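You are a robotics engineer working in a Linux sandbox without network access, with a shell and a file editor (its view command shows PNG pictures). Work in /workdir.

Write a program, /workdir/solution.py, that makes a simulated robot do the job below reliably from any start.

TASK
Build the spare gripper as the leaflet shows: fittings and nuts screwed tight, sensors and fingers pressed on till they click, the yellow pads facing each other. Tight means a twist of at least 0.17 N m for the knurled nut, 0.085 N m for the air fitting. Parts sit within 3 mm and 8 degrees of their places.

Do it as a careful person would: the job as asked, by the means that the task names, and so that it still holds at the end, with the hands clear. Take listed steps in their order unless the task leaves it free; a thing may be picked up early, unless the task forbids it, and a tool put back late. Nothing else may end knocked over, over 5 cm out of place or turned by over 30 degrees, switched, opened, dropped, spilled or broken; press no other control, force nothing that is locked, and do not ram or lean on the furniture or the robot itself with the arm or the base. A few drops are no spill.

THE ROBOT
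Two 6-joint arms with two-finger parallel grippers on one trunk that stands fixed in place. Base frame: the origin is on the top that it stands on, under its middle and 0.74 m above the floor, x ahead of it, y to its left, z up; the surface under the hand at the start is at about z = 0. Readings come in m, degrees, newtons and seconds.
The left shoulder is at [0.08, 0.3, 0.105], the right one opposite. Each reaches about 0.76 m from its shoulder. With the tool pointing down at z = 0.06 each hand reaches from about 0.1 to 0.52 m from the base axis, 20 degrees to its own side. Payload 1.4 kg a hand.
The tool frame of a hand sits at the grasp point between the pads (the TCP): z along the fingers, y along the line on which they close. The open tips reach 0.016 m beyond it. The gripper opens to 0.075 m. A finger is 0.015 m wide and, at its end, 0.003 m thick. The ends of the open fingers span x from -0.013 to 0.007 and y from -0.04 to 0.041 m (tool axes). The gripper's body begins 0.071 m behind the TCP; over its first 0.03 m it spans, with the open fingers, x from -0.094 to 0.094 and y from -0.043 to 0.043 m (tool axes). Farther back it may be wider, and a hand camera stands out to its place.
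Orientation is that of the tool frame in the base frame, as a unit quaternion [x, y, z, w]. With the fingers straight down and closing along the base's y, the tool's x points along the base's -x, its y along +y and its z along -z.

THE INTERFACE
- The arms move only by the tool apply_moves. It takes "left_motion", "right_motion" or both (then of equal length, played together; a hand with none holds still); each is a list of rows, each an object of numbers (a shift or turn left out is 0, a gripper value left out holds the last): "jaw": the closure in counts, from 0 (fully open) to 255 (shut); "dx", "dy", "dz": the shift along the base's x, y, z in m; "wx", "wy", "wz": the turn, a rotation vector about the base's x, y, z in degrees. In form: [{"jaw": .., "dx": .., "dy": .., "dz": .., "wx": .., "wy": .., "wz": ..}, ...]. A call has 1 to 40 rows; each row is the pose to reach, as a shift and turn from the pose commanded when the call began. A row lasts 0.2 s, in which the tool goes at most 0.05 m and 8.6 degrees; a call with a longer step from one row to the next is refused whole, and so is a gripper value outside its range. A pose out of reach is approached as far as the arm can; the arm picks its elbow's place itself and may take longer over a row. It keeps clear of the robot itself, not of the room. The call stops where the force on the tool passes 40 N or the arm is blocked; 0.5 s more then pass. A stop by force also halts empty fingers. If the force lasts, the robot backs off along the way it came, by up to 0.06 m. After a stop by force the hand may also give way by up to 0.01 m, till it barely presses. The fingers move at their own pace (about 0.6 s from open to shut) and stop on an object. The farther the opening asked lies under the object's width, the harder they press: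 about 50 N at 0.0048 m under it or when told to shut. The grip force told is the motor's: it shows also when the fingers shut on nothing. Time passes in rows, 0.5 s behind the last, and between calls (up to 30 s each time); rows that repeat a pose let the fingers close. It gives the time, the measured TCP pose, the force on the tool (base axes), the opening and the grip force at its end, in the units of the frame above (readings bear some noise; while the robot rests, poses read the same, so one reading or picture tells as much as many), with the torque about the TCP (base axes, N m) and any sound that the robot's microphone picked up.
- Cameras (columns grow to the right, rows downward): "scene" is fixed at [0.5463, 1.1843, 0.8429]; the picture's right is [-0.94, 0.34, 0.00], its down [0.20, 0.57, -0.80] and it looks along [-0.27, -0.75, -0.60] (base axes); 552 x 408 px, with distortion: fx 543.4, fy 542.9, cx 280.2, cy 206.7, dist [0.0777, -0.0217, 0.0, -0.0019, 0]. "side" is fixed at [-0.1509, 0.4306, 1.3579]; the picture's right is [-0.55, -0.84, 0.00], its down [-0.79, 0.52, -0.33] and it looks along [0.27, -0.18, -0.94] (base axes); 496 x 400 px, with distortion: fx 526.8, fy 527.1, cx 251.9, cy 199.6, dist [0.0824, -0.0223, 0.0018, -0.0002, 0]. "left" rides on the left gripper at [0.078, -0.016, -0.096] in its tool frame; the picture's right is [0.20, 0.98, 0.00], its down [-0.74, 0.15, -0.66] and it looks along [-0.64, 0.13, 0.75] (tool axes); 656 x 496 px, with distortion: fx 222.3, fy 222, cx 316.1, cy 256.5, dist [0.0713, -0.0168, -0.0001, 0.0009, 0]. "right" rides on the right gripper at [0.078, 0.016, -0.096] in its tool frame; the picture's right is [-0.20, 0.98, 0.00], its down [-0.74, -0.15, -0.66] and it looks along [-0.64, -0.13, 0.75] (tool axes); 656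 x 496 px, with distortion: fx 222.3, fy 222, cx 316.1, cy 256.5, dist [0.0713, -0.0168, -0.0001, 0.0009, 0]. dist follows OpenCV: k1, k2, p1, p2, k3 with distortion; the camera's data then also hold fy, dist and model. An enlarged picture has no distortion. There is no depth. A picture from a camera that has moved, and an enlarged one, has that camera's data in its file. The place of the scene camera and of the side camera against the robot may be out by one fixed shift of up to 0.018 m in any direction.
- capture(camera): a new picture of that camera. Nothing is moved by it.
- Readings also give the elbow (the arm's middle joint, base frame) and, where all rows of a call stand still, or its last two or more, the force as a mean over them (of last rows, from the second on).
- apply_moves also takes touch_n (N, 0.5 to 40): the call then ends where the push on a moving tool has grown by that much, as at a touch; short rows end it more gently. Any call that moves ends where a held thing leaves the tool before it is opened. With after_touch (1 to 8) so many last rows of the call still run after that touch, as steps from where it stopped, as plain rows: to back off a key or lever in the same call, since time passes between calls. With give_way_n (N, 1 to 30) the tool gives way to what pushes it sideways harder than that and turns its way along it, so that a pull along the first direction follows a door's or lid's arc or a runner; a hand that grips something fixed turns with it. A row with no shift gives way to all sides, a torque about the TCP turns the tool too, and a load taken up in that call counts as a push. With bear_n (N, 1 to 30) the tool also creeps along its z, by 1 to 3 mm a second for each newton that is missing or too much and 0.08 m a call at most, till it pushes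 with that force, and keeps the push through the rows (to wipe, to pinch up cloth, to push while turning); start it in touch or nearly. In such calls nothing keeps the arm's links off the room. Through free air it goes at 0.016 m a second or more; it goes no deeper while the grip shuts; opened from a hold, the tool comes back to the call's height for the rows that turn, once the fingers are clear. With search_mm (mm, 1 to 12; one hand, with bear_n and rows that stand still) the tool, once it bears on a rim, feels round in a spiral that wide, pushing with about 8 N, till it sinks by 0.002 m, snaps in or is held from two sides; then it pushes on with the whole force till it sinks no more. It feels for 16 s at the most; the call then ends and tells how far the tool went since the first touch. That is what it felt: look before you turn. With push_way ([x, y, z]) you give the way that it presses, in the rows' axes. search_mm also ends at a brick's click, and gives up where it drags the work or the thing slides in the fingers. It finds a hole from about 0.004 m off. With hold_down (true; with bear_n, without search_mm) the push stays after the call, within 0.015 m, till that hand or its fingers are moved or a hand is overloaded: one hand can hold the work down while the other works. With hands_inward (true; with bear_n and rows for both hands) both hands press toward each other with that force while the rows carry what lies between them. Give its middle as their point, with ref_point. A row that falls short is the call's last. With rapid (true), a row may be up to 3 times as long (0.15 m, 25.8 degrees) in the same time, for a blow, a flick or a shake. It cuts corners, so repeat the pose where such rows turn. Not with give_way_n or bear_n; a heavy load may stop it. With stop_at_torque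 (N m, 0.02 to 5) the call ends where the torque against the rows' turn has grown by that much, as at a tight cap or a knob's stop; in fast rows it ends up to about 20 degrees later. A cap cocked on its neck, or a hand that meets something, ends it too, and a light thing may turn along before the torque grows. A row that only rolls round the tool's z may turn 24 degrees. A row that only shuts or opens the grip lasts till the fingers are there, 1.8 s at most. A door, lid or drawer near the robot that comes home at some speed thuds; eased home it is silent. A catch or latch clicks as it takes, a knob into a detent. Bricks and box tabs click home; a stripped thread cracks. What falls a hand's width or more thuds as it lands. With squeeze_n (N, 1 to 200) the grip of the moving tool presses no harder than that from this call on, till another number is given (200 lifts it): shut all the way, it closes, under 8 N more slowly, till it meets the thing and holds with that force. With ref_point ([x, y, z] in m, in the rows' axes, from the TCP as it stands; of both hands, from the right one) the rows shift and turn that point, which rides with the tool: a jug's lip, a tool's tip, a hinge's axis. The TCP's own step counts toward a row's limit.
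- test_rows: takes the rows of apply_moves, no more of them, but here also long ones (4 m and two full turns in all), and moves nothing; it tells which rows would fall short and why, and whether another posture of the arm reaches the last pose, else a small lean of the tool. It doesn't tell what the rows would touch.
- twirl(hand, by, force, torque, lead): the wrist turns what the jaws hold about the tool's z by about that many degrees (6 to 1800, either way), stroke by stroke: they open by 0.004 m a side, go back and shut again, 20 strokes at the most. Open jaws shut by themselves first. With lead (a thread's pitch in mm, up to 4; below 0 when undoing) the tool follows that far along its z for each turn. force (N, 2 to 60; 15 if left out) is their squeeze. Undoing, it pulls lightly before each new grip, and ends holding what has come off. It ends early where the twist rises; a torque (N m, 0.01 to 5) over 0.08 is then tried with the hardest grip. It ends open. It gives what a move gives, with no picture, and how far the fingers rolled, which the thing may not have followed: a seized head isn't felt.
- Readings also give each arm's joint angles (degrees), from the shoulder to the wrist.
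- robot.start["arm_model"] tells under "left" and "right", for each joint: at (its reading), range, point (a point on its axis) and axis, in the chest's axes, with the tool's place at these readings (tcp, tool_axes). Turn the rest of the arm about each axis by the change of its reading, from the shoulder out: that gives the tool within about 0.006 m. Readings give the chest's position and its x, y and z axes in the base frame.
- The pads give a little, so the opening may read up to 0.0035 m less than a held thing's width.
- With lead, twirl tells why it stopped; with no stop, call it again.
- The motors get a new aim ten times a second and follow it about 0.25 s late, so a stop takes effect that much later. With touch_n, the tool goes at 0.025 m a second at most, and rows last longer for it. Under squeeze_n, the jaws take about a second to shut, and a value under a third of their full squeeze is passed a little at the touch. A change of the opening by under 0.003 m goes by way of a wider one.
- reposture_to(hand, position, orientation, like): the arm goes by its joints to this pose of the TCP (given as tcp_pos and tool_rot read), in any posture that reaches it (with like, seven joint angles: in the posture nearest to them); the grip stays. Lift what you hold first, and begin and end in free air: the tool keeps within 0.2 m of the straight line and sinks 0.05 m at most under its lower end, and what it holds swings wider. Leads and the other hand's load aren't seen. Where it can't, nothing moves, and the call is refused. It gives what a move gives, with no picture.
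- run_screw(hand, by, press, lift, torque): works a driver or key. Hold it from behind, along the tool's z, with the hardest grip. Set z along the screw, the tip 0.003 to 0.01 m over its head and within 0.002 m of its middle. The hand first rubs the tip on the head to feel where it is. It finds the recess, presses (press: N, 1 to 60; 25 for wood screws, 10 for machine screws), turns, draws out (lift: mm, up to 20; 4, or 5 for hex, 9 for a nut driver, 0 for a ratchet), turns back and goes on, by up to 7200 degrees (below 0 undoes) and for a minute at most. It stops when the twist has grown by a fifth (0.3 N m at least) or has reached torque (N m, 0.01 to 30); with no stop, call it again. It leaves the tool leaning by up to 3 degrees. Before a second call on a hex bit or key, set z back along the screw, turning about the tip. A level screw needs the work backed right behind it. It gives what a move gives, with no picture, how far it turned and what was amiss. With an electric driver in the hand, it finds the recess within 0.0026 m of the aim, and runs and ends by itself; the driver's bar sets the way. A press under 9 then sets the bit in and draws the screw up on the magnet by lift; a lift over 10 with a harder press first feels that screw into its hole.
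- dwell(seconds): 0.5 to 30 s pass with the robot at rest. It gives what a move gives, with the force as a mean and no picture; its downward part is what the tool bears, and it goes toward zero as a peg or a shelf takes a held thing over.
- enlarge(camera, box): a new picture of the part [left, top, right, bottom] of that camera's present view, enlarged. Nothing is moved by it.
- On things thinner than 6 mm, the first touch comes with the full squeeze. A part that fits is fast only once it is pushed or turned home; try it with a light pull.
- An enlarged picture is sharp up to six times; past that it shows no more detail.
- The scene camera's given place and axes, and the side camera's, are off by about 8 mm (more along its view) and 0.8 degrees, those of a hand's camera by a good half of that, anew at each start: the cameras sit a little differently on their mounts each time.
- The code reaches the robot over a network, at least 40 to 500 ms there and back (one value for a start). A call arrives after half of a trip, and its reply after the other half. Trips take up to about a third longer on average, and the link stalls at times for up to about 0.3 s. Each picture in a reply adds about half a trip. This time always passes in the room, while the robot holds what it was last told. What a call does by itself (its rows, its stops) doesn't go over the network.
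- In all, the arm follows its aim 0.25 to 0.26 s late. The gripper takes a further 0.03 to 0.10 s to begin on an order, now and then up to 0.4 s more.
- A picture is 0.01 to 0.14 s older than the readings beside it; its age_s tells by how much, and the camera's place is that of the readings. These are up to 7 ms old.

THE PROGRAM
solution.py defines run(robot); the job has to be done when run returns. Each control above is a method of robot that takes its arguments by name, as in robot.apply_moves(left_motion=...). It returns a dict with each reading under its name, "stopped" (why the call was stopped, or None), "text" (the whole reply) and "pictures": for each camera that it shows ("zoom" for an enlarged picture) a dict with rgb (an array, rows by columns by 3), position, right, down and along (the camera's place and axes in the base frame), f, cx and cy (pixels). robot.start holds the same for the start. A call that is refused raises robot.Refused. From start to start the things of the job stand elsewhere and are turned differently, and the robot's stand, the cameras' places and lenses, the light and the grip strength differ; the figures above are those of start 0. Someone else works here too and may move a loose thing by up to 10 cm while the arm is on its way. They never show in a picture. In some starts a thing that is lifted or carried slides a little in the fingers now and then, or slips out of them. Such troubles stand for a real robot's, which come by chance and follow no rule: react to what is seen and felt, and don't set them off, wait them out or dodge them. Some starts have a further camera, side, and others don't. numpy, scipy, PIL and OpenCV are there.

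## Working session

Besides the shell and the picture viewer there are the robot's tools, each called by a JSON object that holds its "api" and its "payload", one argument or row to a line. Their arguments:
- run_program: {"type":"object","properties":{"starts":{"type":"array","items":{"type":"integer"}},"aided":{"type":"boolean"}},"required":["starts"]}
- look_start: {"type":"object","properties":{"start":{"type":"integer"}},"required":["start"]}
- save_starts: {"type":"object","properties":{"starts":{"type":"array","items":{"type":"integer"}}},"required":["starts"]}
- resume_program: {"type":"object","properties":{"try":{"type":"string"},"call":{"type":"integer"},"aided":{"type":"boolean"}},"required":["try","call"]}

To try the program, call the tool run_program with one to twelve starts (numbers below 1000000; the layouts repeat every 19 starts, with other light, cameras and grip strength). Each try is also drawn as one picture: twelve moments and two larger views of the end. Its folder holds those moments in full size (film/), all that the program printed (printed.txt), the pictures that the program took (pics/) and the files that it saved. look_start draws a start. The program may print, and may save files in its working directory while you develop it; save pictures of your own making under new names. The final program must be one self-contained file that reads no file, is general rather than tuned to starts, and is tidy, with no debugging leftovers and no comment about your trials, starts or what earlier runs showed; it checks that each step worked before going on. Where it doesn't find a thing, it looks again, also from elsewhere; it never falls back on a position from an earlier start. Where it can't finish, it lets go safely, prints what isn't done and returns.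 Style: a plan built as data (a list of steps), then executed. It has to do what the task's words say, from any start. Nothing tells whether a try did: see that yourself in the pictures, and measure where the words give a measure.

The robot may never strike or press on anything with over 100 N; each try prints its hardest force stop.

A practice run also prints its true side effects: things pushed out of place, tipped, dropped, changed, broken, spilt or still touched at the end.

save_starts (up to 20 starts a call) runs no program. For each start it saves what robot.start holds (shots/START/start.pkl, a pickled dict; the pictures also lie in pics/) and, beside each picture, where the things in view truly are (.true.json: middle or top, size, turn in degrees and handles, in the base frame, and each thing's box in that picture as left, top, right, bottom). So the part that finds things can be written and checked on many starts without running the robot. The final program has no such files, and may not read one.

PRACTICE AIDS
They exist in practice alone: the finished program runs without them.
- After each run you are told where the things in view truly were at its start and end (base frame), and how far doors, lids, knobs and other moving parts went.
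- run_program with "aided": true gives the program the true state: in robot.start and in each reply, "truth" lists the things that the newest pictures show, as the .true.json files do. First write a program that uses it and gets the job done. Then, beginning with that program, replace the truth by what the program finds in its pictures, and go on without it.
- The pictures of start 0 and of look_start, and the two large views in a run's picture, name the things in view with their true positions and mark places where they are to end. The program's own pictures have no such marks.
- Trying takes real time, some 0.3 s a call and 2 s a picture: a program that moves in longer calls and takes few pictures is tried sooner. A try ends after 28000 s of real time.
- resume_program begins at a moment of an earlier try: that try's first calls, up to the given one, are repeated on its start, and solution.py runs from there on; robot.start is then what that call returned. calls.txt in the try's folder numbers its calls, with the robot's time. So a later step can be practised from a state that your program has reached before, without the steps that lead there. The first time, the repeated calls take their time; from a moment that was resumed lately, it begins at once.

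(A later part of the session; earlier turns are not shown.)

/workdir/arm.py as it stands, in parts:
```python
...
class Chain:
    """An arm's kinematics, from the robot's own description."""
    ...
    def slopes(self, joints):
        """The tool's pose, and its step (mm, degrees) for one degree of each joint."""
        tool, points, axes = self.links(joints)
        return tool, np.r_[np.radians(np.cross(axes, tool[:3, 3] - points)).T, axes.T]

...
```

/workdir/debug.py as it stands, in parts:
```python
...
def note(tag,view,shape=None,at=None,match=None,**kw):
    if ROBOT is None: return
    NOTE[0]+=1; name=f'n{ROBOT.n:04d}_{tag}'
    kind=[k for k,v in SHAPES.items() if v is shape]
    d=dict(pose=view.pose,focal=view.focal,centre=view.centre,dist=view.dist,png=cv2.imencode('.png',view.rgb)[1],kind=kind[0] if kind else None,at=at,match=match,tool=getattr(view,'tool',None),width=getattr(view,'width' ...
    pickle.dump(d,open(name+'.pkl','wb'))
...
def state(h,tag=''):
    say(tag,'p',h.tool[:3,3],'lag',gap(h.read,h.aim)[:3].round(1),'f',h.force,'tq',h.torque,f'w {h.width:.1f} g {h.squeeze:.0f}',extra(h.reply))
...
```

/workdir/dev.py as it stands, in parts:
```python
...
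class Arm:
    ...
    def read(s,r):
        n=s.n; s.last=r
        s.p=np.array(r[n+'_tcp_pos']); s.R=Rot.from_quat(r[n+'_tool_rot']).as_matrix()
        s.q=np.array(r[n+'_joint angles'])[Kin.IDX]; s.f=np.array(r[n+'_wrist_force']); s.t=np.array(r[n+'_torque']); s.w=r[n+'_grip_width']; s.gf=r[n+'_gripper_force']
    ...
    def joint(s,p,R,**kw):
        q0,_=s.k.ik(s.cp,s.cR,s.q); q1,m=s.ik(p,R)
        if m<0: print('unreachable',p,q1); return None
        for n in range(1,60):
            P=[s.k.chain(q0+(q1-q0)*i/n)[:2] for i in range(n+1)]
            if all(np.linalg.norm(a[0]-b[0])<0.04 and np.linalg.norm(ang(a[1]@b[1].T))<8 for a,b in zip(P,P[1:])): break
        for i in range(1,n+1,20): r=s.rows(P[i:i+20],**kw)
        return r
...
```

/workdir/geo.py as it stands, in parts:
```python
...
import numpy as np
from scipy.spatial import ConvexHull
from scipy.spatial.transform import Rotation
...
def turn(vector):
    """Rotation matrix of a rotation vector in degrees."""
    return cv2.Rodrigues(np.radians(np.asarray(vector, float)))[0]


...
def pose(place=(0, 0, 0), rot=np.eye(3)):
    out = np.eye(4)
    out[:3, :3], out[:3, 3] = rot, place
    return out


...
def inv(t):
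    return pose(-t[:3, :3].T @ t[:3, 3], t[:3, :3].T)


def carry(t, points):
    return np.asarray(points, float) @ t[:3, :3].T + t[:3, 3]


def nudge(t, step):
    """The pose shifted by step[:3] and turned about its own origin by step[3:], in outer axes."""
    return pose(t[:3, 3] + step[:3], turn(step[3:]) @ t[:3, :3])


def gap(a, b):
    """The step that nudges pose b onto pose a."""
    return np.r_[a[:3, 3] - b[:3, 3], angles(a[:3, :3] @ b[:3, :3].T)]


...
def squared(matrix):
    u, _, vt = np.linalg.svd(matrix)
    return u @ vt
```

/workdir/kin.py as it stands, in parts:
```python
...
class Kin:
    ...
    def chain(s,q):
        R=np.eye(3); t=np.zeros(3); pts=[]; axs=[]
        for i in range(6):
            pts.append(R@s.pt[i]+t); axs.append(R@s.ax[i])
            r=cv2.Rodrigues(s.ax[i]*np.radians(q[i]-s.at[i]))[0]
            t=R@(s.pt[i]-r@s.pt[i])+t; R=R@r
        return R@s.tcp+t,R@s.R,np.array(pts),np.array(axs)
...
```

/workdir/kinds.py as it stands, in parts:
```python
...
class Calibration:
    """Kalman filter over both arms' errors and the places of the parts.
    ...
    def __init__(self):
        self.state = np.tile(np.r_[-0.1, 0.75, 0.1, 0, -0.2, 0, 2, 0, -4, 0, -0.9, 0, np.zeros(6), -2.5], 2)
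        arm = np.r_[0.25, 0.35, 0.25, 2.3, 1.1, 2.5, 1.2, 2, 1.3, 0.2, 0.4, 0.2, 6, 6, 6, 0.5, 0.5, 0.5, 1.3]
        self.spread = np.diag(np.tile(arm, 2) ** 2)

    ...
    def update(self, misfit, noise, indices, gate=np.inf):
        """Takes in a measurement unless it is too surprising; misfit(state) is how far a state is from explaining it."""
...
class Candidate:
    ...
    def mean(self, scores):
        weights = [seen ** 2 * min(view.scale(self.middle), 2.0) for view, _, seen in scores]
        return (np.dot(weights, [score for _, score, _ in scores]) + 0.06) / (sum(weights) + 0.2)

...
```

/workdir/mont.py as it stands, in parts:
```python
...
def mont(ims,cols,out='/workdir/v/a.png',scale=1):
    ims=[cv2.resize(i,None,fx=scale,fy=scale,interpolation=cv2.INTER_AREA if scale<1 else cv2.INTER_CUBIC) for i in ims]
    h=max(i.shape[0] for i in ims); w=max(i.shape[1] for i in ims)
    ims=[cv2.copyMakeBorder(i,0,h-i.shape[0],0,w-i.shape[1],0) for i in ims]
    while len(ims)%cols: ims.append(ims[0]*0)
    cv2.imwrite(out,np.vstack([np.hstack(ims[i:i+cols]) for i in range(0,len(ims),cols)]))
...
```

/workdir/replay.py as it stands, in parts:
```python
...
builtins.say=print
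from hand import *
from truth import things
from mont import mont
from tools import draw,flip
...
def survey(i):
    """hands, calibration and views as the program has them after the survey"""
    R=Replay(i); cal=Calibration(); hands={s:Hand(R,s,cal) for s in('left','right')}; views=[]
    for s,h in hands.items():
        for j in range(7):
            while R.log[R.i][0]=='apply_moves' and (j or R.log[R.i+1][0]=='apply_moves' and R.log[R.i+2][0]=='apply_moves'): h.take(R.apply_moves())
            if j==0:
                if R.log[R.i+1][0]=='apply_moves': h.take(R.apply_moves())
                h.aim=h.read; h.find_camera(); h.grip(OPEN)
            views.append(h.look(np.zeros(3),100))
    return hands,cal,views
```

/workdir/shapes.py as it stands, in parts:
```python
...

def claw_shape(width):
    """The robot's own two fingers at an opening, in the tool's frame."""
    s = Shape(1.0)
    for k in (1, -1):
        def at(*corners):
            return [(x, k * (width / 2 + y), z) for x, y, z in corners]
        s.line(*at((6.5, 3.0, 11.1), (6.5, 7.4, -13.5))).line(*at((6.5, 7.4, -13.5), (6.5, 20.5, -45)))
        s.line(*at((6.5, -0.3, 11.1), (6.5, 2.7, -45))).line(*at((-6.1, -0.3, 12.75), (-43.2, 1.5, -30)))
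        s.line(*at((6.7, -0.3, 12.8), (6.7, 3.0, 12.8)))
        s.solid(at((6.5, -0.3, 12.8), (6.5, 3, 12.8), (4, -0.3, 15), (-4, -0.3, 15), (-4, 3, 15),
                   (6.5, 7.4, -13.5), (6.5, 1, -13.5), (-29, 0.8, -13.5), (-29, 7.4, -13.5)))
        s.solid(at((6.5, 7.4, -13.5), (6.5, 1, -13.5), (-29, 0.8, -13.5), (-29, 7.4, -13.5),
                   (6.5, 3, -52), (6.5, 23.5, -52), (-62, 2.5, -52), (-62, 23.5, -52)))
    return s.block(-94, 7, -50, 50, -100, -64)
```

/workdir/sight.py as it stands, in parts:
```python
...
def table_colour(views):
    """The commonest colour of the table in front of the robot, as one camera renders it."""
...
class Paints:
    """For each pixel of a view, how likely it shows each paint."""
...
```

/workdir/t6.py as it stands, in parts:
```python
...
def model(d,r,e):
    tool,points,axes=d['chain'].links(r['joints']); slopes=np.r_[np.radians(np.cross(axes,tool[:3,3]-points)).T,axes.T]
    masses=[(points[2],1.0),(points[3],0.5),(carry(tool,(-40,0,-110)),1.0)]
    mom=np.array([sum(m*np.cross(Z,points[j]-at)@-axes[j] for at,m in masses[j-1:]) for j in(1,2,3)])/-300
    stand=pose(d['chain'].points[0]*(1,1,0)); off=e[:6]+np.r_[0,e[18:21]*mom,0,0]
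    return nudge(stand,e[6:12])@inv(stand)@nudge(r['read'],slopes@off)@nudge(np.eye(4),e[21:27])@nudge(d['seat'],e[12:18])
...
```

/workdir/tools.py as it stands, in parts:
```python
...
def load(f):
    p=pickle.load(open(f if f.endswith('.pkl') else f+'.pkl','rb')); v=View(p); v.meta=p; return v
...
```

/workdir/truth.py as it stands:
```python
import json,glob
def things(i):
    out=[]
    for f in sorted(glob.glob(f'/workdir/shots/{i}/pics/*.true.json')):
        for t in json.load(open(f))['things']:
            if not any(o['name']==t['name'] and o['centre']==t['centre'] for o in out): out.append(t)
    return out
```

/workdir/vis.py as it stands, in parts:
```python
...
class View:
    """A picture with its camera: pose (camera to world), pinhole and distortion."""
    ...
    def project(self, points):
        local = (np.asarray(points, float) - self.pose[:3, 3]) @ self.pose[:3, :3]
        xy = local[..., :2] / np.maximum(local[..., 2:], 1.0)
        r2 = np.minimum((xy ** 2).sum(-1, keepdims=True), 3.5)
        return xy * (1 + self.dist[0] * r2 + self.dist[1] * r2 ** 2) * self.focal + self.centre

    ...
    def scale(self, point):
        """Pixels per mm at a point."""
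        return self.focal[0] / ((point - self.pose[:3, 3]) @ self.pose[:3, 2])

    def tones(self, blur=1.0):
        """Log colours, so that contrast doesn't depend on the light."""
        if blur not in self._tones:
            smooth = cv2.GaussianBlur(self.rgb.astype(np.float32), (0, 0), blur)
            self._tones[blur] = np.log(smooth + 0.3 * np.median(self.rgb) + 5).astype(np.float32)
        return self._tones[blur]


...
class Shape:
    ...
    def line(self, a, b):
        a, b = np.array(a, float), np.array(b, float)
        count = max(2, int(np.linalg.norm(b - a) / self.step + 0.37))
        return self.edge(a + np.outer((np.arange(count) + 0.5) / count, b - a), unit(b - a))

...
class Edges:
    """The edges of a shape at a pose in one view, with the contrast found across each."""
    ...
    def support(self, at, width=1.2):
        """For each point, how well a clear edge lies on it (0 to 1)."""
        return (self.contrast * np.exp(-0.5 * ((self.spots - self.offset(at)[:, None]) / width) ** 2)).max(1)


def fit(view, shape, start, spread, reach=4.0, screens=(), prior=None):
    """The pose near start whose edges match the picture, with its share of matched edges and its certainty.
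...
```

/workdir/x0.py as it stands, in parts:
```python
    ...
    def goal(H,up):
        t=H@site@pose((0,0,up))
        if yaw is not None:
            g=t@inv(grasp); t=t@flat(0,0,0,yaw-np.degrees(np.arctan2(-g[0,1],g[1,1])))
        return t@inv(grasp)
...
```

{"api": "run_program", "payload": {
  "starts": [1,2],
  "aided": true
}}

```text
start 1: the program ran to its end; ended at 266 s after 204 calls; force stops 0; side effects: none; picture: runs/022_start1/film.png
truly, at the start (base frame, m): gripper housing middle [0.39, 0.03, 0.03], turned -179.0 degrees; pinion middle [0.513, -0.206, 0.013], turned 94.0 degrees; gripper cover middle [0.483, 0.229, 0.016], turned -82.0 degrees; toothed jaw middle [0.436, 0.379, 0.018], turned -129.0 degrees; dowel pin middle [0.478, -0.073, 0.014], turned -164.0 degrees; toothed jaw middle [0.3, 0.21, 0.018], turned -108.0 degrees; dowel pin middle [0.315, -0.268, 0.014], turned -79.0 degrees; gripper finger middle [0.203, 0.01, 0.034], turned 5.0 degrees; knurled nut middle [0.324, -0.379, 0.009], turned -79.0 degrees; air fitting middle [0.277, -0.325, 0.018], turned -46.0 degrees; jaw sensor middle [0.401, -0.073, 0.024], turned 116.0 degrees; gripper finger middle [0.231, 0.224, 0.034], turned -139.0 degrees; knurled nut middle [0.261, -0.086, 0.009], turned 161.0 degrees; air fitting middle [0.243, -0.238, 0.018], turned 84.0 degrees; jaw sensor middle [0.382, -0.156, 0.024], turned -24.0 degrees; pin holder middle [0.403, -0.27, 0.013], turned -90.0 degrees
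truly, at the end (base frame, m): gripper housing middle [0.39, 0.03, 0.03], turned -179.0 degrees; pinion middle [0.513, -0.206, 0.013], turned 94.0 degrees; gripper cover middle [0.483, 0.229, 0.016], turned -82.0 degrees; toothed jaw middle [0.436, 0.379, 0.018], turned -129.0 degrees; dowel pin middle [0.478, -0.073, 0.014], turned -164.0 degrees; toothed jaw middle [0.3, 0.21, 0.018], turned -108.0 degrees; dowel pin middle [0.315, -0.268, 0.014], turned -79.0 degrees; gripper finger middle [0.203, 0.01, 0.034], turned 5.0 degrees; knurled nut middle [0.324, -0.379, 0.009], turned -79.0 degrees; air fitting middle [0.277, -0.325, 0.018], turned -46.0 degrees; jaw sensor middle [0.401, -0.073, 0.024], turned 116.0 degrees; gripper finger middle [0.231, 0.224, 0.034], turned -139.0 degrees; knurled nut middle [0.261, -0.086, 0.009], turned 161.0 degrees; air fitting middle [0.243, -0.238, 0.018], turned 84.0 degrees; jaw sensor middle [0.382, -0.156, 0.024], turned -24.0 degrees; pin holder middle [0.403, -0.27, 0.013], turned -90.0 degrees

start 2: the program ran to its end; ended at 264 s after 204 calls; force stops 0; side effects: none; picture: runs/022_start2/film.png
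truly, at the start (base frame, m): gripper housing middle [0.276, 0.004, 0.03], turned 73.0 degrees; pinion middle [0.405, -0.069, 0.013], turned 113.0 degrees; gripper cover middle [0.405, 0.227, 0.016], turned -85.0 degrees; toothed jaw middle [0.197, 0.245, 0.018], turned 4.0 degrees; dowel pin middle [0.174, -0.221, 0.014], turned -32.0 degrees; toothed jaw middle [0.457, 0.39, 0.018], turned 141.0 degrees; dowel pin middle [0.363, -0.371, 0.014], turned 20.0 degrees; gripper finger middle [0.239, 0.156, 0.034], turned 162.0 degrees; knurled nut middle [0.307, -0.135, 0.009], turned 35.0 degrees; air fitting middle [0.304, -0.191, 0.018], turned 103.0 degrees; jaw sensor middle [0.263, -0.267, 0.024], turned -92.0 degrees; gripper finger middle [0.304, 0.294, 0.034], turned -160.0 degrees; knurled nut middle [0.587, -0.25, 0.009], turned -50.0 degrees; air fitting middle [0.195, -0.32, 0.018], turned 110.0 degrees; jaw sensor middle [0.311, -0.308, 0.024], turned -47.0 degrees; pin holder middle [0.4, -0.304, 0.013], turned -110.0 degrees
truly, at the end (base frame, m): gripper housing middle [0.276, 0.004, 0.03], turned 73.0 degrees; pinion middle [0.405, -0.069, 0.013], turned 113.0 degrees; gripper cover middle [0.405, 0.227, 0.016], turned -85.0 degrees; toothed jaw middle [0.197, 0.245, 0.018], turned 4.0 degrees; dowel pin middle [0.174, -0.221, 0.014], turned -32.0 degrees; toothed jaw middle [0.457, 0.39, 0.018], turned 141.0 degrees; dowel pin middle [0.363, -0.371, 0.014], turned 20.0 degrees; gripper finger middle [0.239, 0.156, 0.034], turned 162.0 degrees; knurled nut middle [0.307, -0.135, 0.009], turned 35.0 degrees; air fitting middle [0.304, -0.191, 0.018], turned 103.0 degrees; jaw sensor middle [0.263, -0.267, 0.024], turned -92.0 degrees; gripper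 finger middle [0.304, 0.294, 0.034], turned -160.0 degrees; knurled nut middle [0.587, -0.25, 0.009], turned -50.0 degrees; air fitting middle [0.195, -0.32, 0.018], turned 110.0 degrees; jaw sensor middle [0.311, -0.308, 0.024], turned -47.0 degrees; cover rest middle [0.405, 0.227, 0.006], turned -85.0 degrees
```

```bash
cd /workdir; cat > t13.py <<'E'
import pickle,numpy as np
from arm import *
np.set_printoptions(precision=2,suppress=True,linewidth=200)
import matplotlib; matplotlib.use('Agg'); import matplotlib.pyplot as plt
fig,ax=plt.subplots(4,6,figsize=(18,11)); r=0
for st in(1,2):
    d=pickle.load(open(f'runs/022_start{st}/fr.pkl','rb'))
    for side in('left','right'):
        c=Chain.__new__(Chain); c.__dict__=d['chain'][side]
        for p in((380,280,110),(250,200,110)):
            L=[e for e in d['log'] if e['side']==side and e['p']==p]
            lag=np.array([e['cs'][-1]-e['q'] for e in L]); dq=np.diff([e['q'] for e in L],axis=0); tag=np.array([e['tag'] for e in L])
            S=c.slopes(L[0]['q'])[1]
            tau=np.array([np.r_[e['f']*1e-3*57.3,e['tq']]@c.slopes(e['q'])[1] for e in L])
            K=[np.polyfit(lag[:,j],tau[:,j],1) for j in range(6)]
            if p[0]==380: print(st,side,'K Nm/deg',np.array(K).T[0]*1000,'off',np.array(K).T[1],'res',np.array([np.std(tau[:,j]-np.polyval(K[j],lag[:,j])) for j in range(6)]))
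            di=lag[tag=='dither']; print('   dither mean',di.mean(0),'sd',di.std(0),'tcp sd',(di@S.T).std(0)[:3],' back sd',(lag[tag=='back']@S.T).std(0)[:3])
            for j in range(6):
                m=tag[1:]=='step'; ax[r,j].plot(dq[m,j],lag[1:][m,j],'.' if p[0]==380 else 'x'); m=tag[1:]=='rest'; ax[r,j].plot(dq[m,j],lag[1:][m,j],'r+'); ax[r,j].grid(True)
        r+=1
plt.tight_layout(); plt.savefig('v/a.png',dpi=75)
E
OMP_NUM_THREADS=1 python3 t13.py
```

```text
Traceback (most recent call last):
  File "/workdir/t13.py", line 4, in <module>
    import matplotlib; matplotlib.use('Agg'); import matplotlib.pyplot as plt
    ^^^^^^^^^^^^^^^^^
ModuleNotFoundError: No module named 'matplotlib'
```

```bash
cd /workdir; cat > plot.py <<'E'
import cv2,numpy as np
def panel(series,xl,yl,title='',w=260,h=200):
    im=np.full((h,w,3),255,np.uint8); f=lambda x,y:(int((x-xl[0])/(xl[1]-xl[0])*w),int(h-(y-yl[0])/(yl[1]-yl[0])*h))
    cv2.line(im,f(xl[0],0),f(xl[1],0),(200,200,200)); cv2.line(im,f(0,yl[0]),f(0,yl[1]),(200,200,200)); cv2.rectangle(im,(0,0),(w-1,h-1),(0,0,0))
    for xs,ys,col in series:
        for x,y in zip(xs,ys): cv2.circle(im,f(x,y),2,col,-1)
    cv2.putText(im,f'{title} x{xl[1]:.1f} y{yl[1]:.1f}',(3,12),0,.4,(0,0,0)); return im
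E
python3 - <<'E'
s=open('/workdir/t13.py').read()
s=s.replace("import matplotlib; matplotlib.use('Agg'); import matplotlib.pyplot as plt\nfig,ax=plt.subplots(4,6,figsize=(18,11)); r=0","from plot import *; from mont import mont; import collections; ax=collections.defaultdict(list); r=0; D=np.array([.22,.45,.9,.9,.25,.3])")
s=s.replace("ax[r,j].plot(dq[m,j],lag[1:][m,j],'.' if p[0]==380 else 'x'); m=tag[1:]=='rest'; ax[r,j].plot(dq[m,j],lag[1:][m,j],'r+'); ax[r,j].grid(True)","ax[r,j].append((dq[m,j],lag[1:][m,j],(255,0,0) if p[0]==380 else (0,160,0))); m=tag[1:]=='rest'; ax[r,j].append((dq[m,j],lag[1:][m,j],(0,0,255)))")
s=s.replace("plt.tight_layout(); plt.savefig('v/a.png',dpi=75)","mont([panel(ax[r,j],(-3*D[j],3*D[j]),(-2*D[j],2*D[j]),f'J{j+1}') for r in range(4) for j in range(6)],6)")
open('/workdir/t13.py','w').write(s)
E
OMP_NUM_THREADS=1 python3 t13.py
```

```text
1 left K Nm/deg [ -58.3    64.51   15.69 -359.02 -136.44    8.62] off [ 0.    0.02 -0.02 -0.05 -0.    0.  ] res [0.2  0.33 0.88 0.61 0.1  0.06]
   dither mean [-0.01  0.06 -0.29  0.14 -0.09  0.03] sd [0.1  0.09 0.28 0.21 0.07 0.11] tcp sd [0.54 0.58 1.08]  back sd [1.17 1.04 1.48]
   dither mean [ 0.09  0.01 -0.09 -0.02  0.03  0.1 ] sd [0.13 0.14 0.21 0.14 0.05 0.08] tcp sd [0.59 0.67 0.77]  back sd [1.24 0.52 1.46]
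1 right K Nm/deg [ 130.95 -227.65 -195.7    22.81  -48.11 -109.86] off [ 0.    0.   -0.02 -0.06 -0.    0.  ] res [0.17 0.34 0.88 0.6  0.08 0.05]
   dither mean [ 0.03 -0.23 -0.04 -0.02 -0.09  0.11] sd [0.08 0.13 0.19 0.12 0.09 0.12] tcp sd [0.51 0.6  0.85]  back sd [1.2  0.6  1.85]
   dither mean [ 0.02  0.11 -0.09 -0.    0.11  0.03] sd [0.1  0.12 0.21 0.13 0.08 0.15] tcp sd [0.68 0.39 0.69]  back sd [1.04 1.35 0.92]
2 left K Nm/deg [  82.14 -175.03   26.09 -536.68  -54.72   -5.37] off [-0.03  0.04 -0.1  -0.03  0.02  0.  ] res [0.17 0.31 0.82 0.56 0.09 0.07]
   dither mean [ 0.03  0.12 -0.31  0.28  0.1   0.1 ] sd [0.11 0.18 0.26 0.24 0.12 0.18] tcp sd [0.61 0.72 0.84]  back sd [1.1  1.24 2.14]
   dither mean [-0.11 -0.04 -0.13  0.1  -0.01 -0.23] sd [0.14 0.16 0.3  0.12 0.07 0.1 ] tcp sd [0.97 0.24 0.73]  back sd [1.28 1.14 1.14]
2 right K Nm/deg [ -71.85 -299.   -664.64  -93.01 -134.52  -23.95] off [-0.02  0.16  0.14  0.12  0.03 -0.02] res [0.2  0.36 0.87 0.59 0.1  0.07]
   dither mean [ 0.01  0.04 -0.22  0.18  0.07  0.18] sd [0.07 0.1  0.19 0.11 0.12 0.11] tcp sd [0.5  0.45 0.67]  back sd [0.52 0.62 3.35]
   dither mean [-0.08  0.25 -0.19  0.01 -0.05 -0.22] sd [0.1  0.19 0.18 0.1  0.11 0.11] tcp sd [0.57 0.6  0.42]  back sd [1.29 1.11 1.28]
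```

View /workdir/v/a.png

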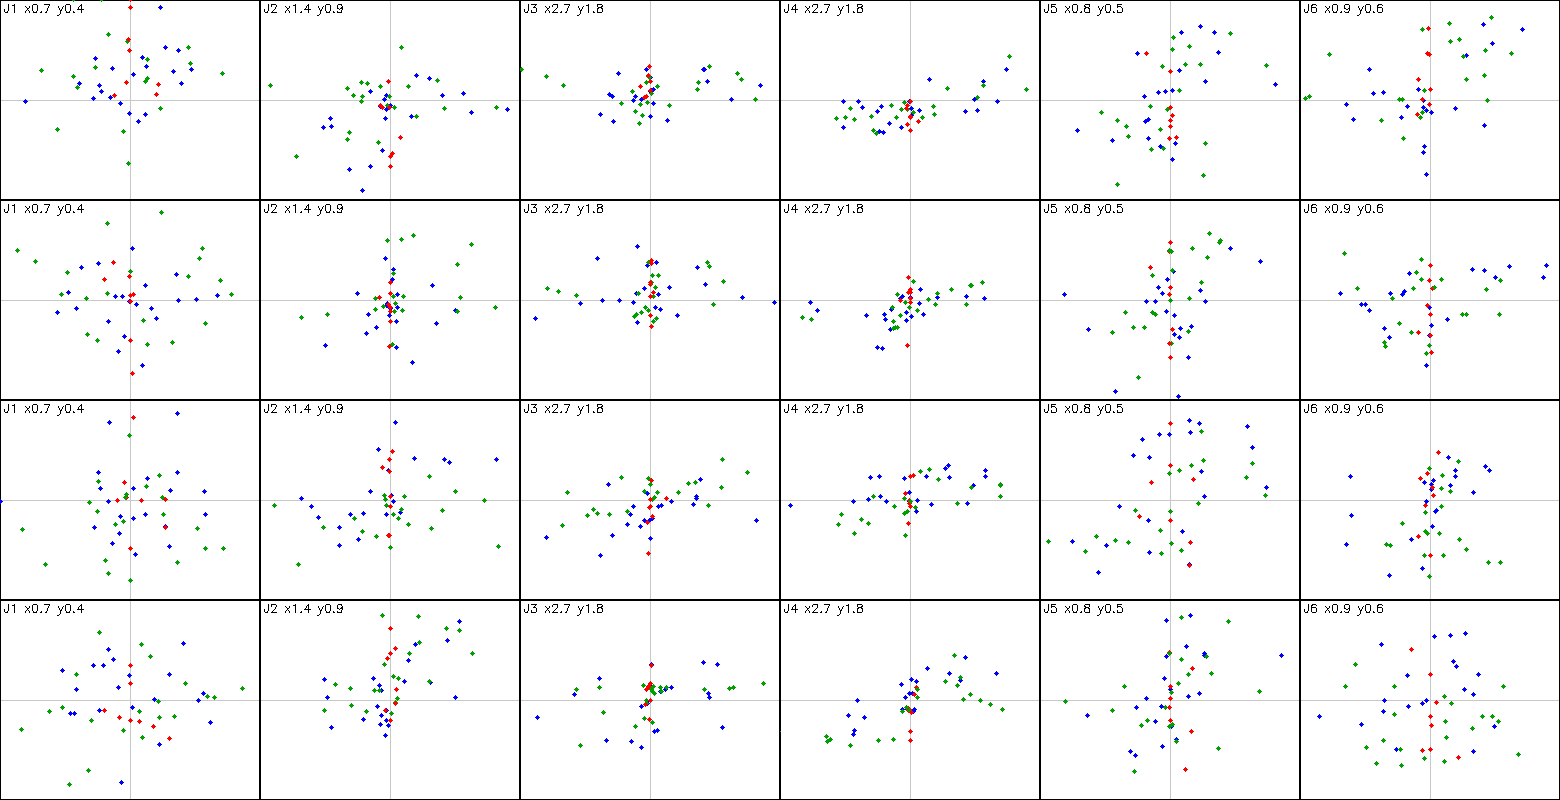

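```bash
cd /workdir; mkdir -p old; cp *.py old/; cat > arm.py <<'E'
from geo import *

DOWN = np.diag([-1.0, 1.0, -1.0])
JOINTS = [0, 1, 3, 4, 5, 6]


def upright(place, yaw, lean=0.0):
    """A tool pose that points down, turned by yaw and leaning about the line on which the fingers close."""
    return pose(place, turn(Z * yaw) @ turn(-Y * lean) @ DOWN)


def dot(a, b):
    return (a * b).sum(-1, keepdims=True)


class Chain:
    """An arm's kinematics: a turning foot, three joints in one upright plane, a side joint and a roll."""

    def __init__(self, model, chest, tool):
        points = (np.array(model["point"])[JOINTS] + chest) * 1000
        wrist = points[5] + tool[:3, 2] * ((points[4] - points[5]) @ tool[:3, 2])
        self.foot, self.wrist = points[0] * (1, 1, 0), carry(inv(tool), wrist) * (1, 0, 1)
        self.shoulder = np.linalg.norm((points[1] - points[0])[:2]), points[1, 2]
        self.upper, self.fore, self.drop = np.linalg.norm(np.diff([*points[1:4], wrist], axis=0), axis=1)
        joints, _, axes = self.posture(tool)
        signs = np.sign(dot(axes, np.array(model["axis"])[JOINTS]))
        self.limits = np.sort(joints[:, None] + signs * (np.array(model["range"]) - np.c_[model["at"]])[JOINTS])
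        self.limits[0] = np.clip(self.limits[0], -125, 125)

    def posture(self, tools):
        """The joints' angles, points and axes for tool poses; the angles are nan out of reach."""
        wrist, back = tools[..., :3, 3] + tools[..., :3, :3] @ self.wrist, -tools[..., :3, 2]
        bearing = np.arctan2(wrist[..., 1:2] - self.foot[1], wrist[..., :1] - self.foot[0])
        out, across = X * np.cos(bearing) + Y * np.sin(bearing), Y * np.cos(bearing) - X * np.sin(bearing)
        pitch = np.arctan2(dot(back, out), back[..., 2:])
        ahead, up = out * np.cos(pitch) - Z * np.sin(pitch), out * np.sin(pitch) + Z * np.cos(pitch)
        shoulder, knuckle = self.foot + out * self.shoulder[0] + Z * self.shoulder[1], wrist + self.drop * up
        span = np.linalg.norm(knuckle - shoulder, axis=-1, keepdims=True)
        cosine = (self.upper ** 2 + span ** 2 - self.fore ** 2) / (2 * self.upper * span)
        upper = np.arctan2(dot(knuckle - shoulder, out), (knuckle - shoulder)[..., 2:]) - np.arccos(cosine.clip(-1, 1))
        elbow = shoulder + self.upper * (out * np.sin(upper) + Z * np.cos(upper))
        fore = np.where(cosine < 1, np.arctan2(dot(knuckle - elbow, out), (knuckle - elbow)[..., 2:]), np.nan)
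        roll = np.arctan2(dot(ahead, -tools[..., :3, 1]), dot(ahead, -tools[..., :3, 0]))
        joints = np.concatenate([bearing, upper, fore - upper, pitch - fore, np.arcsin(dot(back, -across).clip(-1, 1)), roll], -1)
        points = np.stack([0 * out + self.foot, shoulder, elbow, knuckle, wrist, wrist], -2)
        return np.degrees(joints), points, np.stack([0 * out + Z, across, across, across, ahead, back], -2)

    def margin(self, tools):
        """How many degrees the joints keep from their limits; negative where a pose can't be taken."""
        joints = self.posture(tools)[0]
        return np.nan_to_num(np.minimum(joints - self.limits[:, 0], self.limits[:, 1] - joints).min(-1), nan=-99)

    def slopes(self, tool):
        """The tool's step (mm, degrees) for one degree of each joint."""
        _, points, axes = self.posture(tool)
        return np.r_[np.radians(np.cross(axes, tool[:3, 3] - points)).T, axes.T]

    def polar(self, tool):
        """A tool pose as the wrist's bearing and radius, the tool's height, and its pitch, side turn and roll."""
        joints, points, axes = self.posture(tool)
        pitch = np.degrees(np.arctan2(-axes[4, 2], np.cross(axes[4], axes[1])[2]))
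        return np.r_[joints[0], np.linalg.norm((points[5] - self.foot)[:2]), tool[2, 3], pitch, joints[4:]]

    def tool(self, polar):
        bearing, radius, height, pitch, side, roll = polar
        rot = turn(Z * bearing) @ turn(Y * pitch) @ turn(X * side) @ turn(Z * roll) @ DOWN
        place = self.foot + turn(Z * bearing) @ X * radius - rot @ self.wrist
        return pose((place[0], place[1], height), rot)

    def sweep(self, start, end):
        """Tool poses along the arm's natural way between two, close enough to be rows of a move."""
        a, b = self.polar(start), self.polar(end)
        fine = [self.tool(a + (b - a) * share) for share in np.linspace(0, 1, 5)]
        steps = np.array([gap(after, before) for before, after in zip(fine, fine[1:])])
        count = int(4 * np.linalg.norm((steps / (36, 36, 36, 7.5, 7.5, 7.5)).reshape(-1, 3), axis=1).max()) + 1
        return [self.tool(a + (b - a) * (i + 1) / count) for i in range(count)]
E
cat > t14.py <<'E'
import pickle,glob,numpy as np
from arm import *
np.set_printoptions(precision=2,suppress=True,linewidth=200)
for i in (1,6):
  d=pickle.load(open(glob.glob(f'runs/*_start{i}/survey.pkl')[-1],'rb')); S=d['start']
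  for side in('left','right'):
    rd=lambda r:pose(np.array(r[side+'_tcp_pos'])*1000,Rotation.from_quat(r[side+'_tool_rot']).as_matrix())
    c=Chain(S['arm_model'][side],np.array(S['chest position']),rd(S)); print(c.foot,c.wrist,c.shoulder,c.upper,c.fore,c.drop); print(c.limits.T)
    E=[]
    for n,k,r in d['log']:
        if n=='apply_moves':
            t=rd(r); j,p,a=c.posture(t); q=np.array(r[side+'_joint angles'])[JOINTS]; sg=np.sign(dot(c.posture(rd(S))[2],np.array(S['arm_model'][side]['axis'])[JOINTS]))[:,0]
            E.append(np.r_[j-sg*q,p[2]-np.array(r[side+'_elbow'])*1000,np.abs(gap(c.tool(c.polar(t)),t)).max()])
    print(np.mean(E,0),np.std(E,0))
for yaw in(0,60,90,112):
    print(yaw,[ (z,max(r for r in range(100,600,2) if c.margin(upright(c.foot+(r,0,z),yaw))>1)) for z in(20,40,60,75,90,110,130)])
E
OMP_NUM_THREADS=1 python3 t14.py
```

```text
[ 60.2 300.    0. ] [ -43.97   -0.   -166.29] (np.float64(20.000999975001257), np.float64(104.80000000000001)) 264.02852118663236 252.2523736260969 73.95614047613992
[[-125.    -87.98  -11.78 -254.19  -88.05 -118.02]
 [ 125.    118.02  161.22  -78.19   87.95  117.98]]
[  -0.     -0.04  -13.77 -166.19  -89.99    0.04   -0.18   -0.8     0.69    0.  ] [0.04 0.04 0.06 0.06 0.05 0.04 0.77 1.1  0.91 0.  ]
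[  60.2 -300.     0. ] [ -44.22    0.   -165.83] (np.float64(20.000999975001257), np.float64(104.80000000000001)) 264.0806505596349 252.16599691473075 74.10176027743692
[[-125.    -88.02  -11.73 -254.3   -87.94 -117.96]
 [ 125.    117.98  161.27  -78.3    88.06  118.04]]
[  -0.03    0.04  -13.74 -166.29   90.04    0.04   -0.57    0.07    0.54    0.  ] [0.05 0.04 0.05 0.06 0.04 0.06 1.04 1.03 1.76 0.  ]
[ 60.  299.8   0. ] [ -43.89    0.   -166.2 ] (np.float64(20.00099997500125), np.float64(104.89999999999999)) 264.02486625316186 252.25150148215167 74.02615247019213
[[-125.    -87.98  -11.82 -254.15  -87.88 -118.01]
 [ 125.    118.02  161.18  -78.15   88.12  117.99]]
[   0.01   -0.02  -13.76 -166.23  -90.01   -0.04   -0.31    0.26   -0.36    0.  ] [0.04 0.05 0.06 0.04 0.05 0.04 1.81 1.68 1.22 0.  ]
[  60.  -300.2    0. ] [ -44.22   -0.   -166.25] (np.float64(19.99449924354195), np.float64(104.89999999999999)) 263.9884467168971 252.2866028944066 74.02921262402892
[[-125.    -88.1   -11.62 -254.32  -87.93 -117.91]
 [ 125.    117.9   161.38  -78.32   88.07  118.09]]
[   0.05    0.04  -13.81 -166.21   89.99   -0.08    0.31   -0.23   -0.46    0.  ] [0.04 0.03 0.06 0.05 0.04 0.05 1.38 1.41 2.13 0.  ]
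0 [(20, 464), (40, 454), (60, 440), (75, 430), (90, 418), (110, 396), (130, 370)]
60 [(20, 484), (40, 474), (60, 462), (75, 450), (90, 438), (110, 418), (130, 390)]
90 [(20, 506), (40, 496), (60, 484), (75, 472), (90, 460), (110, 438), (130, 412)]
112 [(20, 522), (40, 512), (60, 500), (75, 488), (90, 476), (110, 456), (130, 430)]
```

```bash
cd /workdir; cat > hand.py <<'E'
from kinds import *
from arm import *

OPEN = 75.0
CAMERA = {side: pose((78, -16 * k, -96.2), squared(np.array(
    [[0.203 * k, -0.7386, -0.6428], [0.9792, 0.1536 * k, 0.1324 * k], [0.001 * k, -0.6563, 0.7545]])))
    for side, k in (("left", 1), ("right", -1))}


class Trouble(Exception):
    """A step that didn't work."""


class Hand:
    """One arm with its gripper and camera. Poses are true ones (mm) unless they are called read."""

    def __init__(self, robot, side, calibration):
        self.robot, self.side, self.calibration = robot, side, calibration
        self.sign = 1 if side == "left" else -1
        self.share = np.arange(Calibration.ARM) + (0 if side == "left" else Calibration.ARM)
        self.take(robot.start)
        self.chain = Chain(robot.start["arm_model"][side], np.array(robot.start["chest position"]), self.read)
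        self.home = self.chain.slopes(upright(self.chain.foot + (339, 0, 112), 0))[:3, 3:]
        self.lens, self.seat = View(robot.start["pictures"][side]), CAMERA[side]
        self.aim, self.table = self.read, None

    def take(self, reply):
        value = lambda name: np.array(reply[f"{self.side}_{name}"], float)
        self.read = pose(value("tcp_pos") * 1000, Rotation.from_quat(value("tool_rot")).as_matrix())
        self.force, self.torque = value("wrist_force"), value("torque")
        self.width, self.squeeze = float(value("grip_width")) * 1000, float(value("gripper_force"))
        self.reply = reply
        return reply

    def corrector(self, read):
        """A function that gives the true tool pose for a state of the calibration."""
        slopes, stand = self.chain.slopes(read), pose(self.chain.foot)

        def true_tool(state):
            errors = state[self.share]
            base = nudge(stand, errors[6:12] - np.r_[self.home @ errors[3:6], 0, 0, 0]) @ inv(stand)
            return base @ nudge(read, slopes @ errors[:6]) @ pose(Z * errors[18])
        return true_tool

    def true(self, read):
        return self.corrector(read)(self.calibration.state)

    def reading(self, goal):
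        """The read pose at which the tool truly is at goal."""
        read = goal
        for _ in range(3):
            read = nudge(read, gap(goal, self.true(read)))
        return read

    @property
    def tool(self):
        return self.true(self.read)

    def mount(self, state=None):
        return nudge(self.seat, (self.calibration.state if state is None else state)[self.share][12:18])

    def play(self, reads, opening=None, **options):
        """One call through these read poses."""
        rows = []
        for read in reads:
            step = gap(read, self.aim)
            rows.append(dict(zip(("dx", "dy", "dz", "wx", "wy", "wz"), map(float, np.r_[step[:3] / 1000, step[3:]]))))
            if opening is not None:
                rows[-1]["jaw"] = int(round(255 * (1 - np.clip(opening / OPEN, 0, 1))))
        self.take(self.robot.apply_moves(**{f"{self.side}_motion": rows}, **options))
        self.aim = self.read if self.reply["stopped"] or "bear_n" in options else reads[-1]
        return self.reply

    def shift(self, step, pace=25.0, rest=0, **options):
        """Moves the commanded pose by a step (mm, degrees) along a straight line."""
        step = np.r_[step, np.zeros(6 - len(step))]
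        count = int(max(np.linalg.norm(step[:3]) / pace, np.linalg.norm(step[3:]) / 8) + 0.999) or 1
        return self.play([nudge(self.aim, step * min(i + 1, count) / count) for i in range(count + rest)], **options)

    def line(self, goal, **options):
        return self.shift(gap(self.reading(goal), self.aim), **options)

    def settle(self, goal, within=0.6, tries=5, point=np.zeros(3), tilt=0.5):
        """Corrects the command till a point of the tool has got to where goal puts it, in spite of the friction."""
        for left in range(tries, -1, -1):
            error = gap(goal @ pose(point), self.tool @ pose(point))
            if not left or np.linalg.norm(error * (1, 1, 0.4, tilt, tilt, tilt)) < within:
                return error
            self.shift(0.8 * gap(goal, self.tool))

    def swing(self, stations, **options):
        """Goes through read poses along the arm's natural way."""
        lag = gap(self.read, self.aim)
        self.aim = nudge(self.aim, lag * (1.0 if np.abs(lag * (1, 1, 1, 3, 3, 3)).max() > 8 else 0.2))
        reads = [self.aim]
        for station in stations:
            reads += self.chain.sweep(reads[-1], station)
        for first in range(1, len(reads), 40):
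            if self.play(reads[first:first + 40], **options)["stopped"]:
                raise Trouble(f"the {self.side} arm was stopped on its way: {self.reply['stopped']}")

    def grip(self, opening, **options):
        return self.play([self.aim], opening=opening, **options)

    def look(self, point=None, size=None, box=(108, 0, 548, 333)):
        """An enlarged picture, of size mm around a point if one is given, with the camera's true pose."""
        if point is not None:
            self.lens.pose = self.tool @ self.mount()
            half = np.clip(size / 2 * self.lens.scale(np.asarray(point)), 41.5, 247) * np.array([1.31, 1])
            middle = np.clip(self.lens.project(point), half, self.lens.rgb.shape[1::-1] - half)
            box = np.r_[middle - half, middle + half]
        view = View(self.robot.enlarge(camera=self.side, box=[int(v) for v in box])["pictures"]["zoom"])
        view.corrector = self.corrector(view.pose @ inv(self.seat))
        view.hand, view.width = self, self.width
        return self.place(view)

    def place(self, view):
        """Gives a view the camera's pose as it is known now."""
        view.tool = view.corrector(self.calibration.state)
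        view.pose = view.tool @ self.mount()
        view.screens = [(claw_shape(round(view.width)), view.tool, 0.6)]
        return view

    def find_camera(self):
        """Learns where the camera sits from the fingers that it sees."""
        for opening in (OPEN, 20.0):
            self.grip(opening)
            view = self.look(carry(self.tool, (0, 0, -8)), 45 + opening * 0.55)
            view.pose, claws = self.mount(), claw_shape(opening)
            starts = [pose(view.pose[:3, :3] @ (a, b, 0)) for a in range(-12, 13, 3) for b in range(-12, 13, 3)]
            blur = view.scale(np.zeros(3)) * 1.5
            starts.sort(key=lambda at: -Edges(view, claws, at, 2 * blur, blur=2.0).support(at, blur).mean())
            at, match, certainty = max((fit(view, claws, at, (8, 8, 8, 0.3, 0.3, 0.3), 3) for at in starts[:5]),
                                       key=lambda result: result[1])
            note("claws", view, claws, at, match)
            if match > 0.5:
                noise = np.linalg.inv(certainty) * 4 + np.diag([0.25, 0.25, 0.25, 0.3, 0.3, 0.3]) ** 2
                self.calibration.update(lambda state: gap(view.pose @ inv(self.mount(state)), at), noise, self.share)
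        self.grip(OPEN)
E
python3 - <<'E'
import re
s=open('/workdir/kinds.py').read()
s=s.replace("np.r_[-0.1, 0.75, 0.1, 0, -0.2, 0, 2,","np.r_[0, 0.75, 0.1, 0, 0, 0, 2,").replace("np.r_[0.25, 0.35, 0.25, 2.3,","np.r_[0.3, 0.35, 0.25, 2.3,")
open('/workdir/kinds.py','w').write(s)
s=open('/workdir/shapes.py').read()
s=s.replace("def claw_shape","@lru_cache\ndef claw_shape")
open('/workdir/shapes.py','w').write(s)
s=open('/workdir/geo.py').read()
s=s.replace("import cv2\n","from collections import namedtuple\nfrom functools import cached_property, lru_cache\n\nimport cv2\n").replace("import ConvexHull","import ConvexHull, cKDTree")
open('/workdir/geo.py','w').write(s)
s=open('/workdir/vis.py').read()
s=s.replace('''    def tones(self, blur=1.0):''','''    @cached_property
    def paints(self):
        return Paints(self, self.hand.table)

    def tones(self, blur=1.0):''')
open('/workdir/vis.py','w').write(s)
s=open('/workdir/replay.py').read()
s=s.replace("from hand import *\n","from hand import *\nimport vis; vis.Paints=Paints\n").replace("h.find_camera(); h.grip(OPEN)","h.find_camera()").replace("h.look(np.zeros(3),100))\n","h.look())\n        h.table=table_colour(views[-7:])\n")
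open('/workdir/replay.py','w').write(s)
E
OMP_NUM_THREADS=1 python3 t10.py 2 2>&1 | cut -c1-220; python3 -c "
from truth import things
for t in things(0): print(t)" | cut -c1-330 | tail -12
```

```text
START 2
cover    1.6s 0.71NEW(d3) 0.69+0 0.58+0 0.55x(d20)
sensor   1.7s 0.73NEW(d5) 0.70NEW(d4) 0.66+1 0.62+0 0.61+0 0.59+1 0.57+0 0.56x(d14)
nut      1.6s 0.74NEW(d3) 0.71+0 0.70+0 0.68NEW(d5) 0.67+1 0.64+1 0.63+1 0.63+0 0.62x(d7) 0.62x(d166) 0.61x(d143) 0.60+0 0.58x(d158) 0.58x(d172)
fitting  1.1s 0.73NEW(d7) 0.71+0 0.64NEW(d6) 0.63+1 0.61+1
err [1, 3, 1, 1, 3, 3, 2]
housing 15.0s [s0 0.59 n5 d2] [s0 0.23 n4 d10] || housing  0.0s || 
cover    1.8s [s0 0.71 n6 d1] || cover    0.0s || 
sensor   0.8s [s0 0.72 n3 d4] [s0 0.72 n5 d4] || sensor   1.2s [s1 0.28 n5 d4] [s1 0.28 n3 d2] [s1 0.26 n3 d7] [s1 0.26 n5 d4] || 
fitting  0.8s [s0 0.70 n4 d3] [s0 0.67 n4 d1] || fitting  1.1s [s1 0.30 n3 d9] [s1 0.30 n3 d7] [s1 0.27 n2 d18] [s1 0.21 n3 d24] || 
nut      0.9s [s0 0.73 n6 d2] [s0 0.71 n4 d4] [s0 0.49 n8 d120] || nut      2.0s [s1 0.62 n4 d7] [s1 0.60 n4 d4] [s1 0.59 n4 d3] [s1 0.59 n4 d4] || 
pinion   0.9s [s0 0.65 n8 d7] [s0 0.47 n6 d118] [s0 0.45 n4 d264] || pinion   1.3s [s1 0.57 n4 d268] [s1 0.53 n4 d259] [s1 0.45 n6 d113] [s1 0.42 n8 d3] || 
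finger   3.4s [s0 0.61 n5 d4] [s0 0.33 n1 d174] || finger  12.4s [s1 0.31 n1 d489] [s3 0.30 n1 d168] [s2 0.30 n1 d539] [s1 0.29 n1 d561] || 
rack    13.7s [s0 0.62 n5 d1] [s0 0.54 n5 d1] [s0 0.43 n6 d180] [s0 0.39 n6 d594] || rack    23.4s [s2 0.48 n4 d11] [s1 0.47 n4 d11] [s2 0.44 n5 d13] [s1 0.41 n5 d13] || 
dowel    1.0s [s0 0.64 n3 d1] [s0 0.38 n1 d599] [s0 0.35 n1 d396] [s0 0.32 n1 d79] || dowel    3.0s [s1 0.39 n6 d428] [s1 0.34 n7 d449] [s1 0.32 n5 d547] [s1 0.31 n5 d552] || 
{'name': 'dowel pin', 'centre': [0.23, -0.189, 0.014], 'size': [0.01, 0.01, 0.028], 'yaw': 55.0, 'tilt': 0, 'foot_top_z': [0.0, 0.028]}
{'name': 'toothed jaw', 'centre': [0.483, 0.263, 0.018], 'size': [0.076, 0.014, 0.036], 'yaw': -89.0, 'tilt': 0, 'foot_top_z': [0.0, 0.036], 'box': [239, 225, 308, 266]}
{'name': 'dowel pin', 'centre': [0.2, -0.091, 0.014], 'size': [0.01, 0.01, 0.028], 'yaw': 20.0, 'tilt': 0, 'foot_top_z': [0.0, 0.028]}
{'name': 'gripper finger', 'centre': [0.429, 0.571, 0.034], 'size': [0.021, 0.037, 0.068], 'yaw': -34.0, 'tilt': 0, 'foot_top_z': [0.0, 0.068], 'box': [525, 250, 595, 322]}
{'name': 'knurled nut', 'centre': [0.298, -0.066, 0.009], 'size': [0.024, 0.024, 0.018], 'yaw': 117.0, 'tilt': 0, 'foot_top_z': [0.0, 0.018]}
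{'name': 'air fitting', 'centre': [0.251, 0.104, 0.018], 'size': [0.021, 0.018, 0.036], 'yaw': -146.0, 'tilt': 0, 'foot_top_z': [0.0, 0.036]}
{'name': 'jaw sensor', 'centre': [0.501, 0.181, 0.024], 'size': [0.016, 0.016, 0.047], 'yaw': 33.0, 'tilt': 0, 'foot_top_z': [0.0, 0.047], 'box': [172, 228, 204, 262]}
{'name': 'gripper finger', 'centre': [0.34, 0.368, 0.034], 'size': [0.021, 0.037, 0.068], 'yaw': 63.0, 'tilt': 0, 'foot_top_z': [0.0, 0.068], 'box': [401, 98, 514, 169]}
{'name': 'knurled nut', 'centre': [0.226, 0.21, 0.009], 'size': [0.024, 0.024, 0.018], 'yaw': 99.0, 'tilt': 0, 'foot_top_z': [0.0, 0.018]}
{'name': 'air fitting', 'centre': [0.526, -0.066, 0.018], 'size': [0.021, 0.018, 0.036], 'yaw': 160.0, 'tilt': 0, 'foot_top_z': [0.0, 0.036]}
{'name': 'jaw sensor', 'centre': [0.386, 0.047, 0.024], 'size': [0.016, 0.016, 0.047], 'yaw': 122.0, 'tilt': 0, 'foot_top_z': [0.0, 0.047], 'box': [-26, 34, -7, 57]}
{'name': 'cover rest', 'centre': [0.439, 0.409, 0.006], 'size': [0.13, 0.068, 0.012], 'yaw': -98.0, 'tilt': 0, 'foot_top_z': [0.0, 0.012], 'box': [344, 188, 483, 282]}
```

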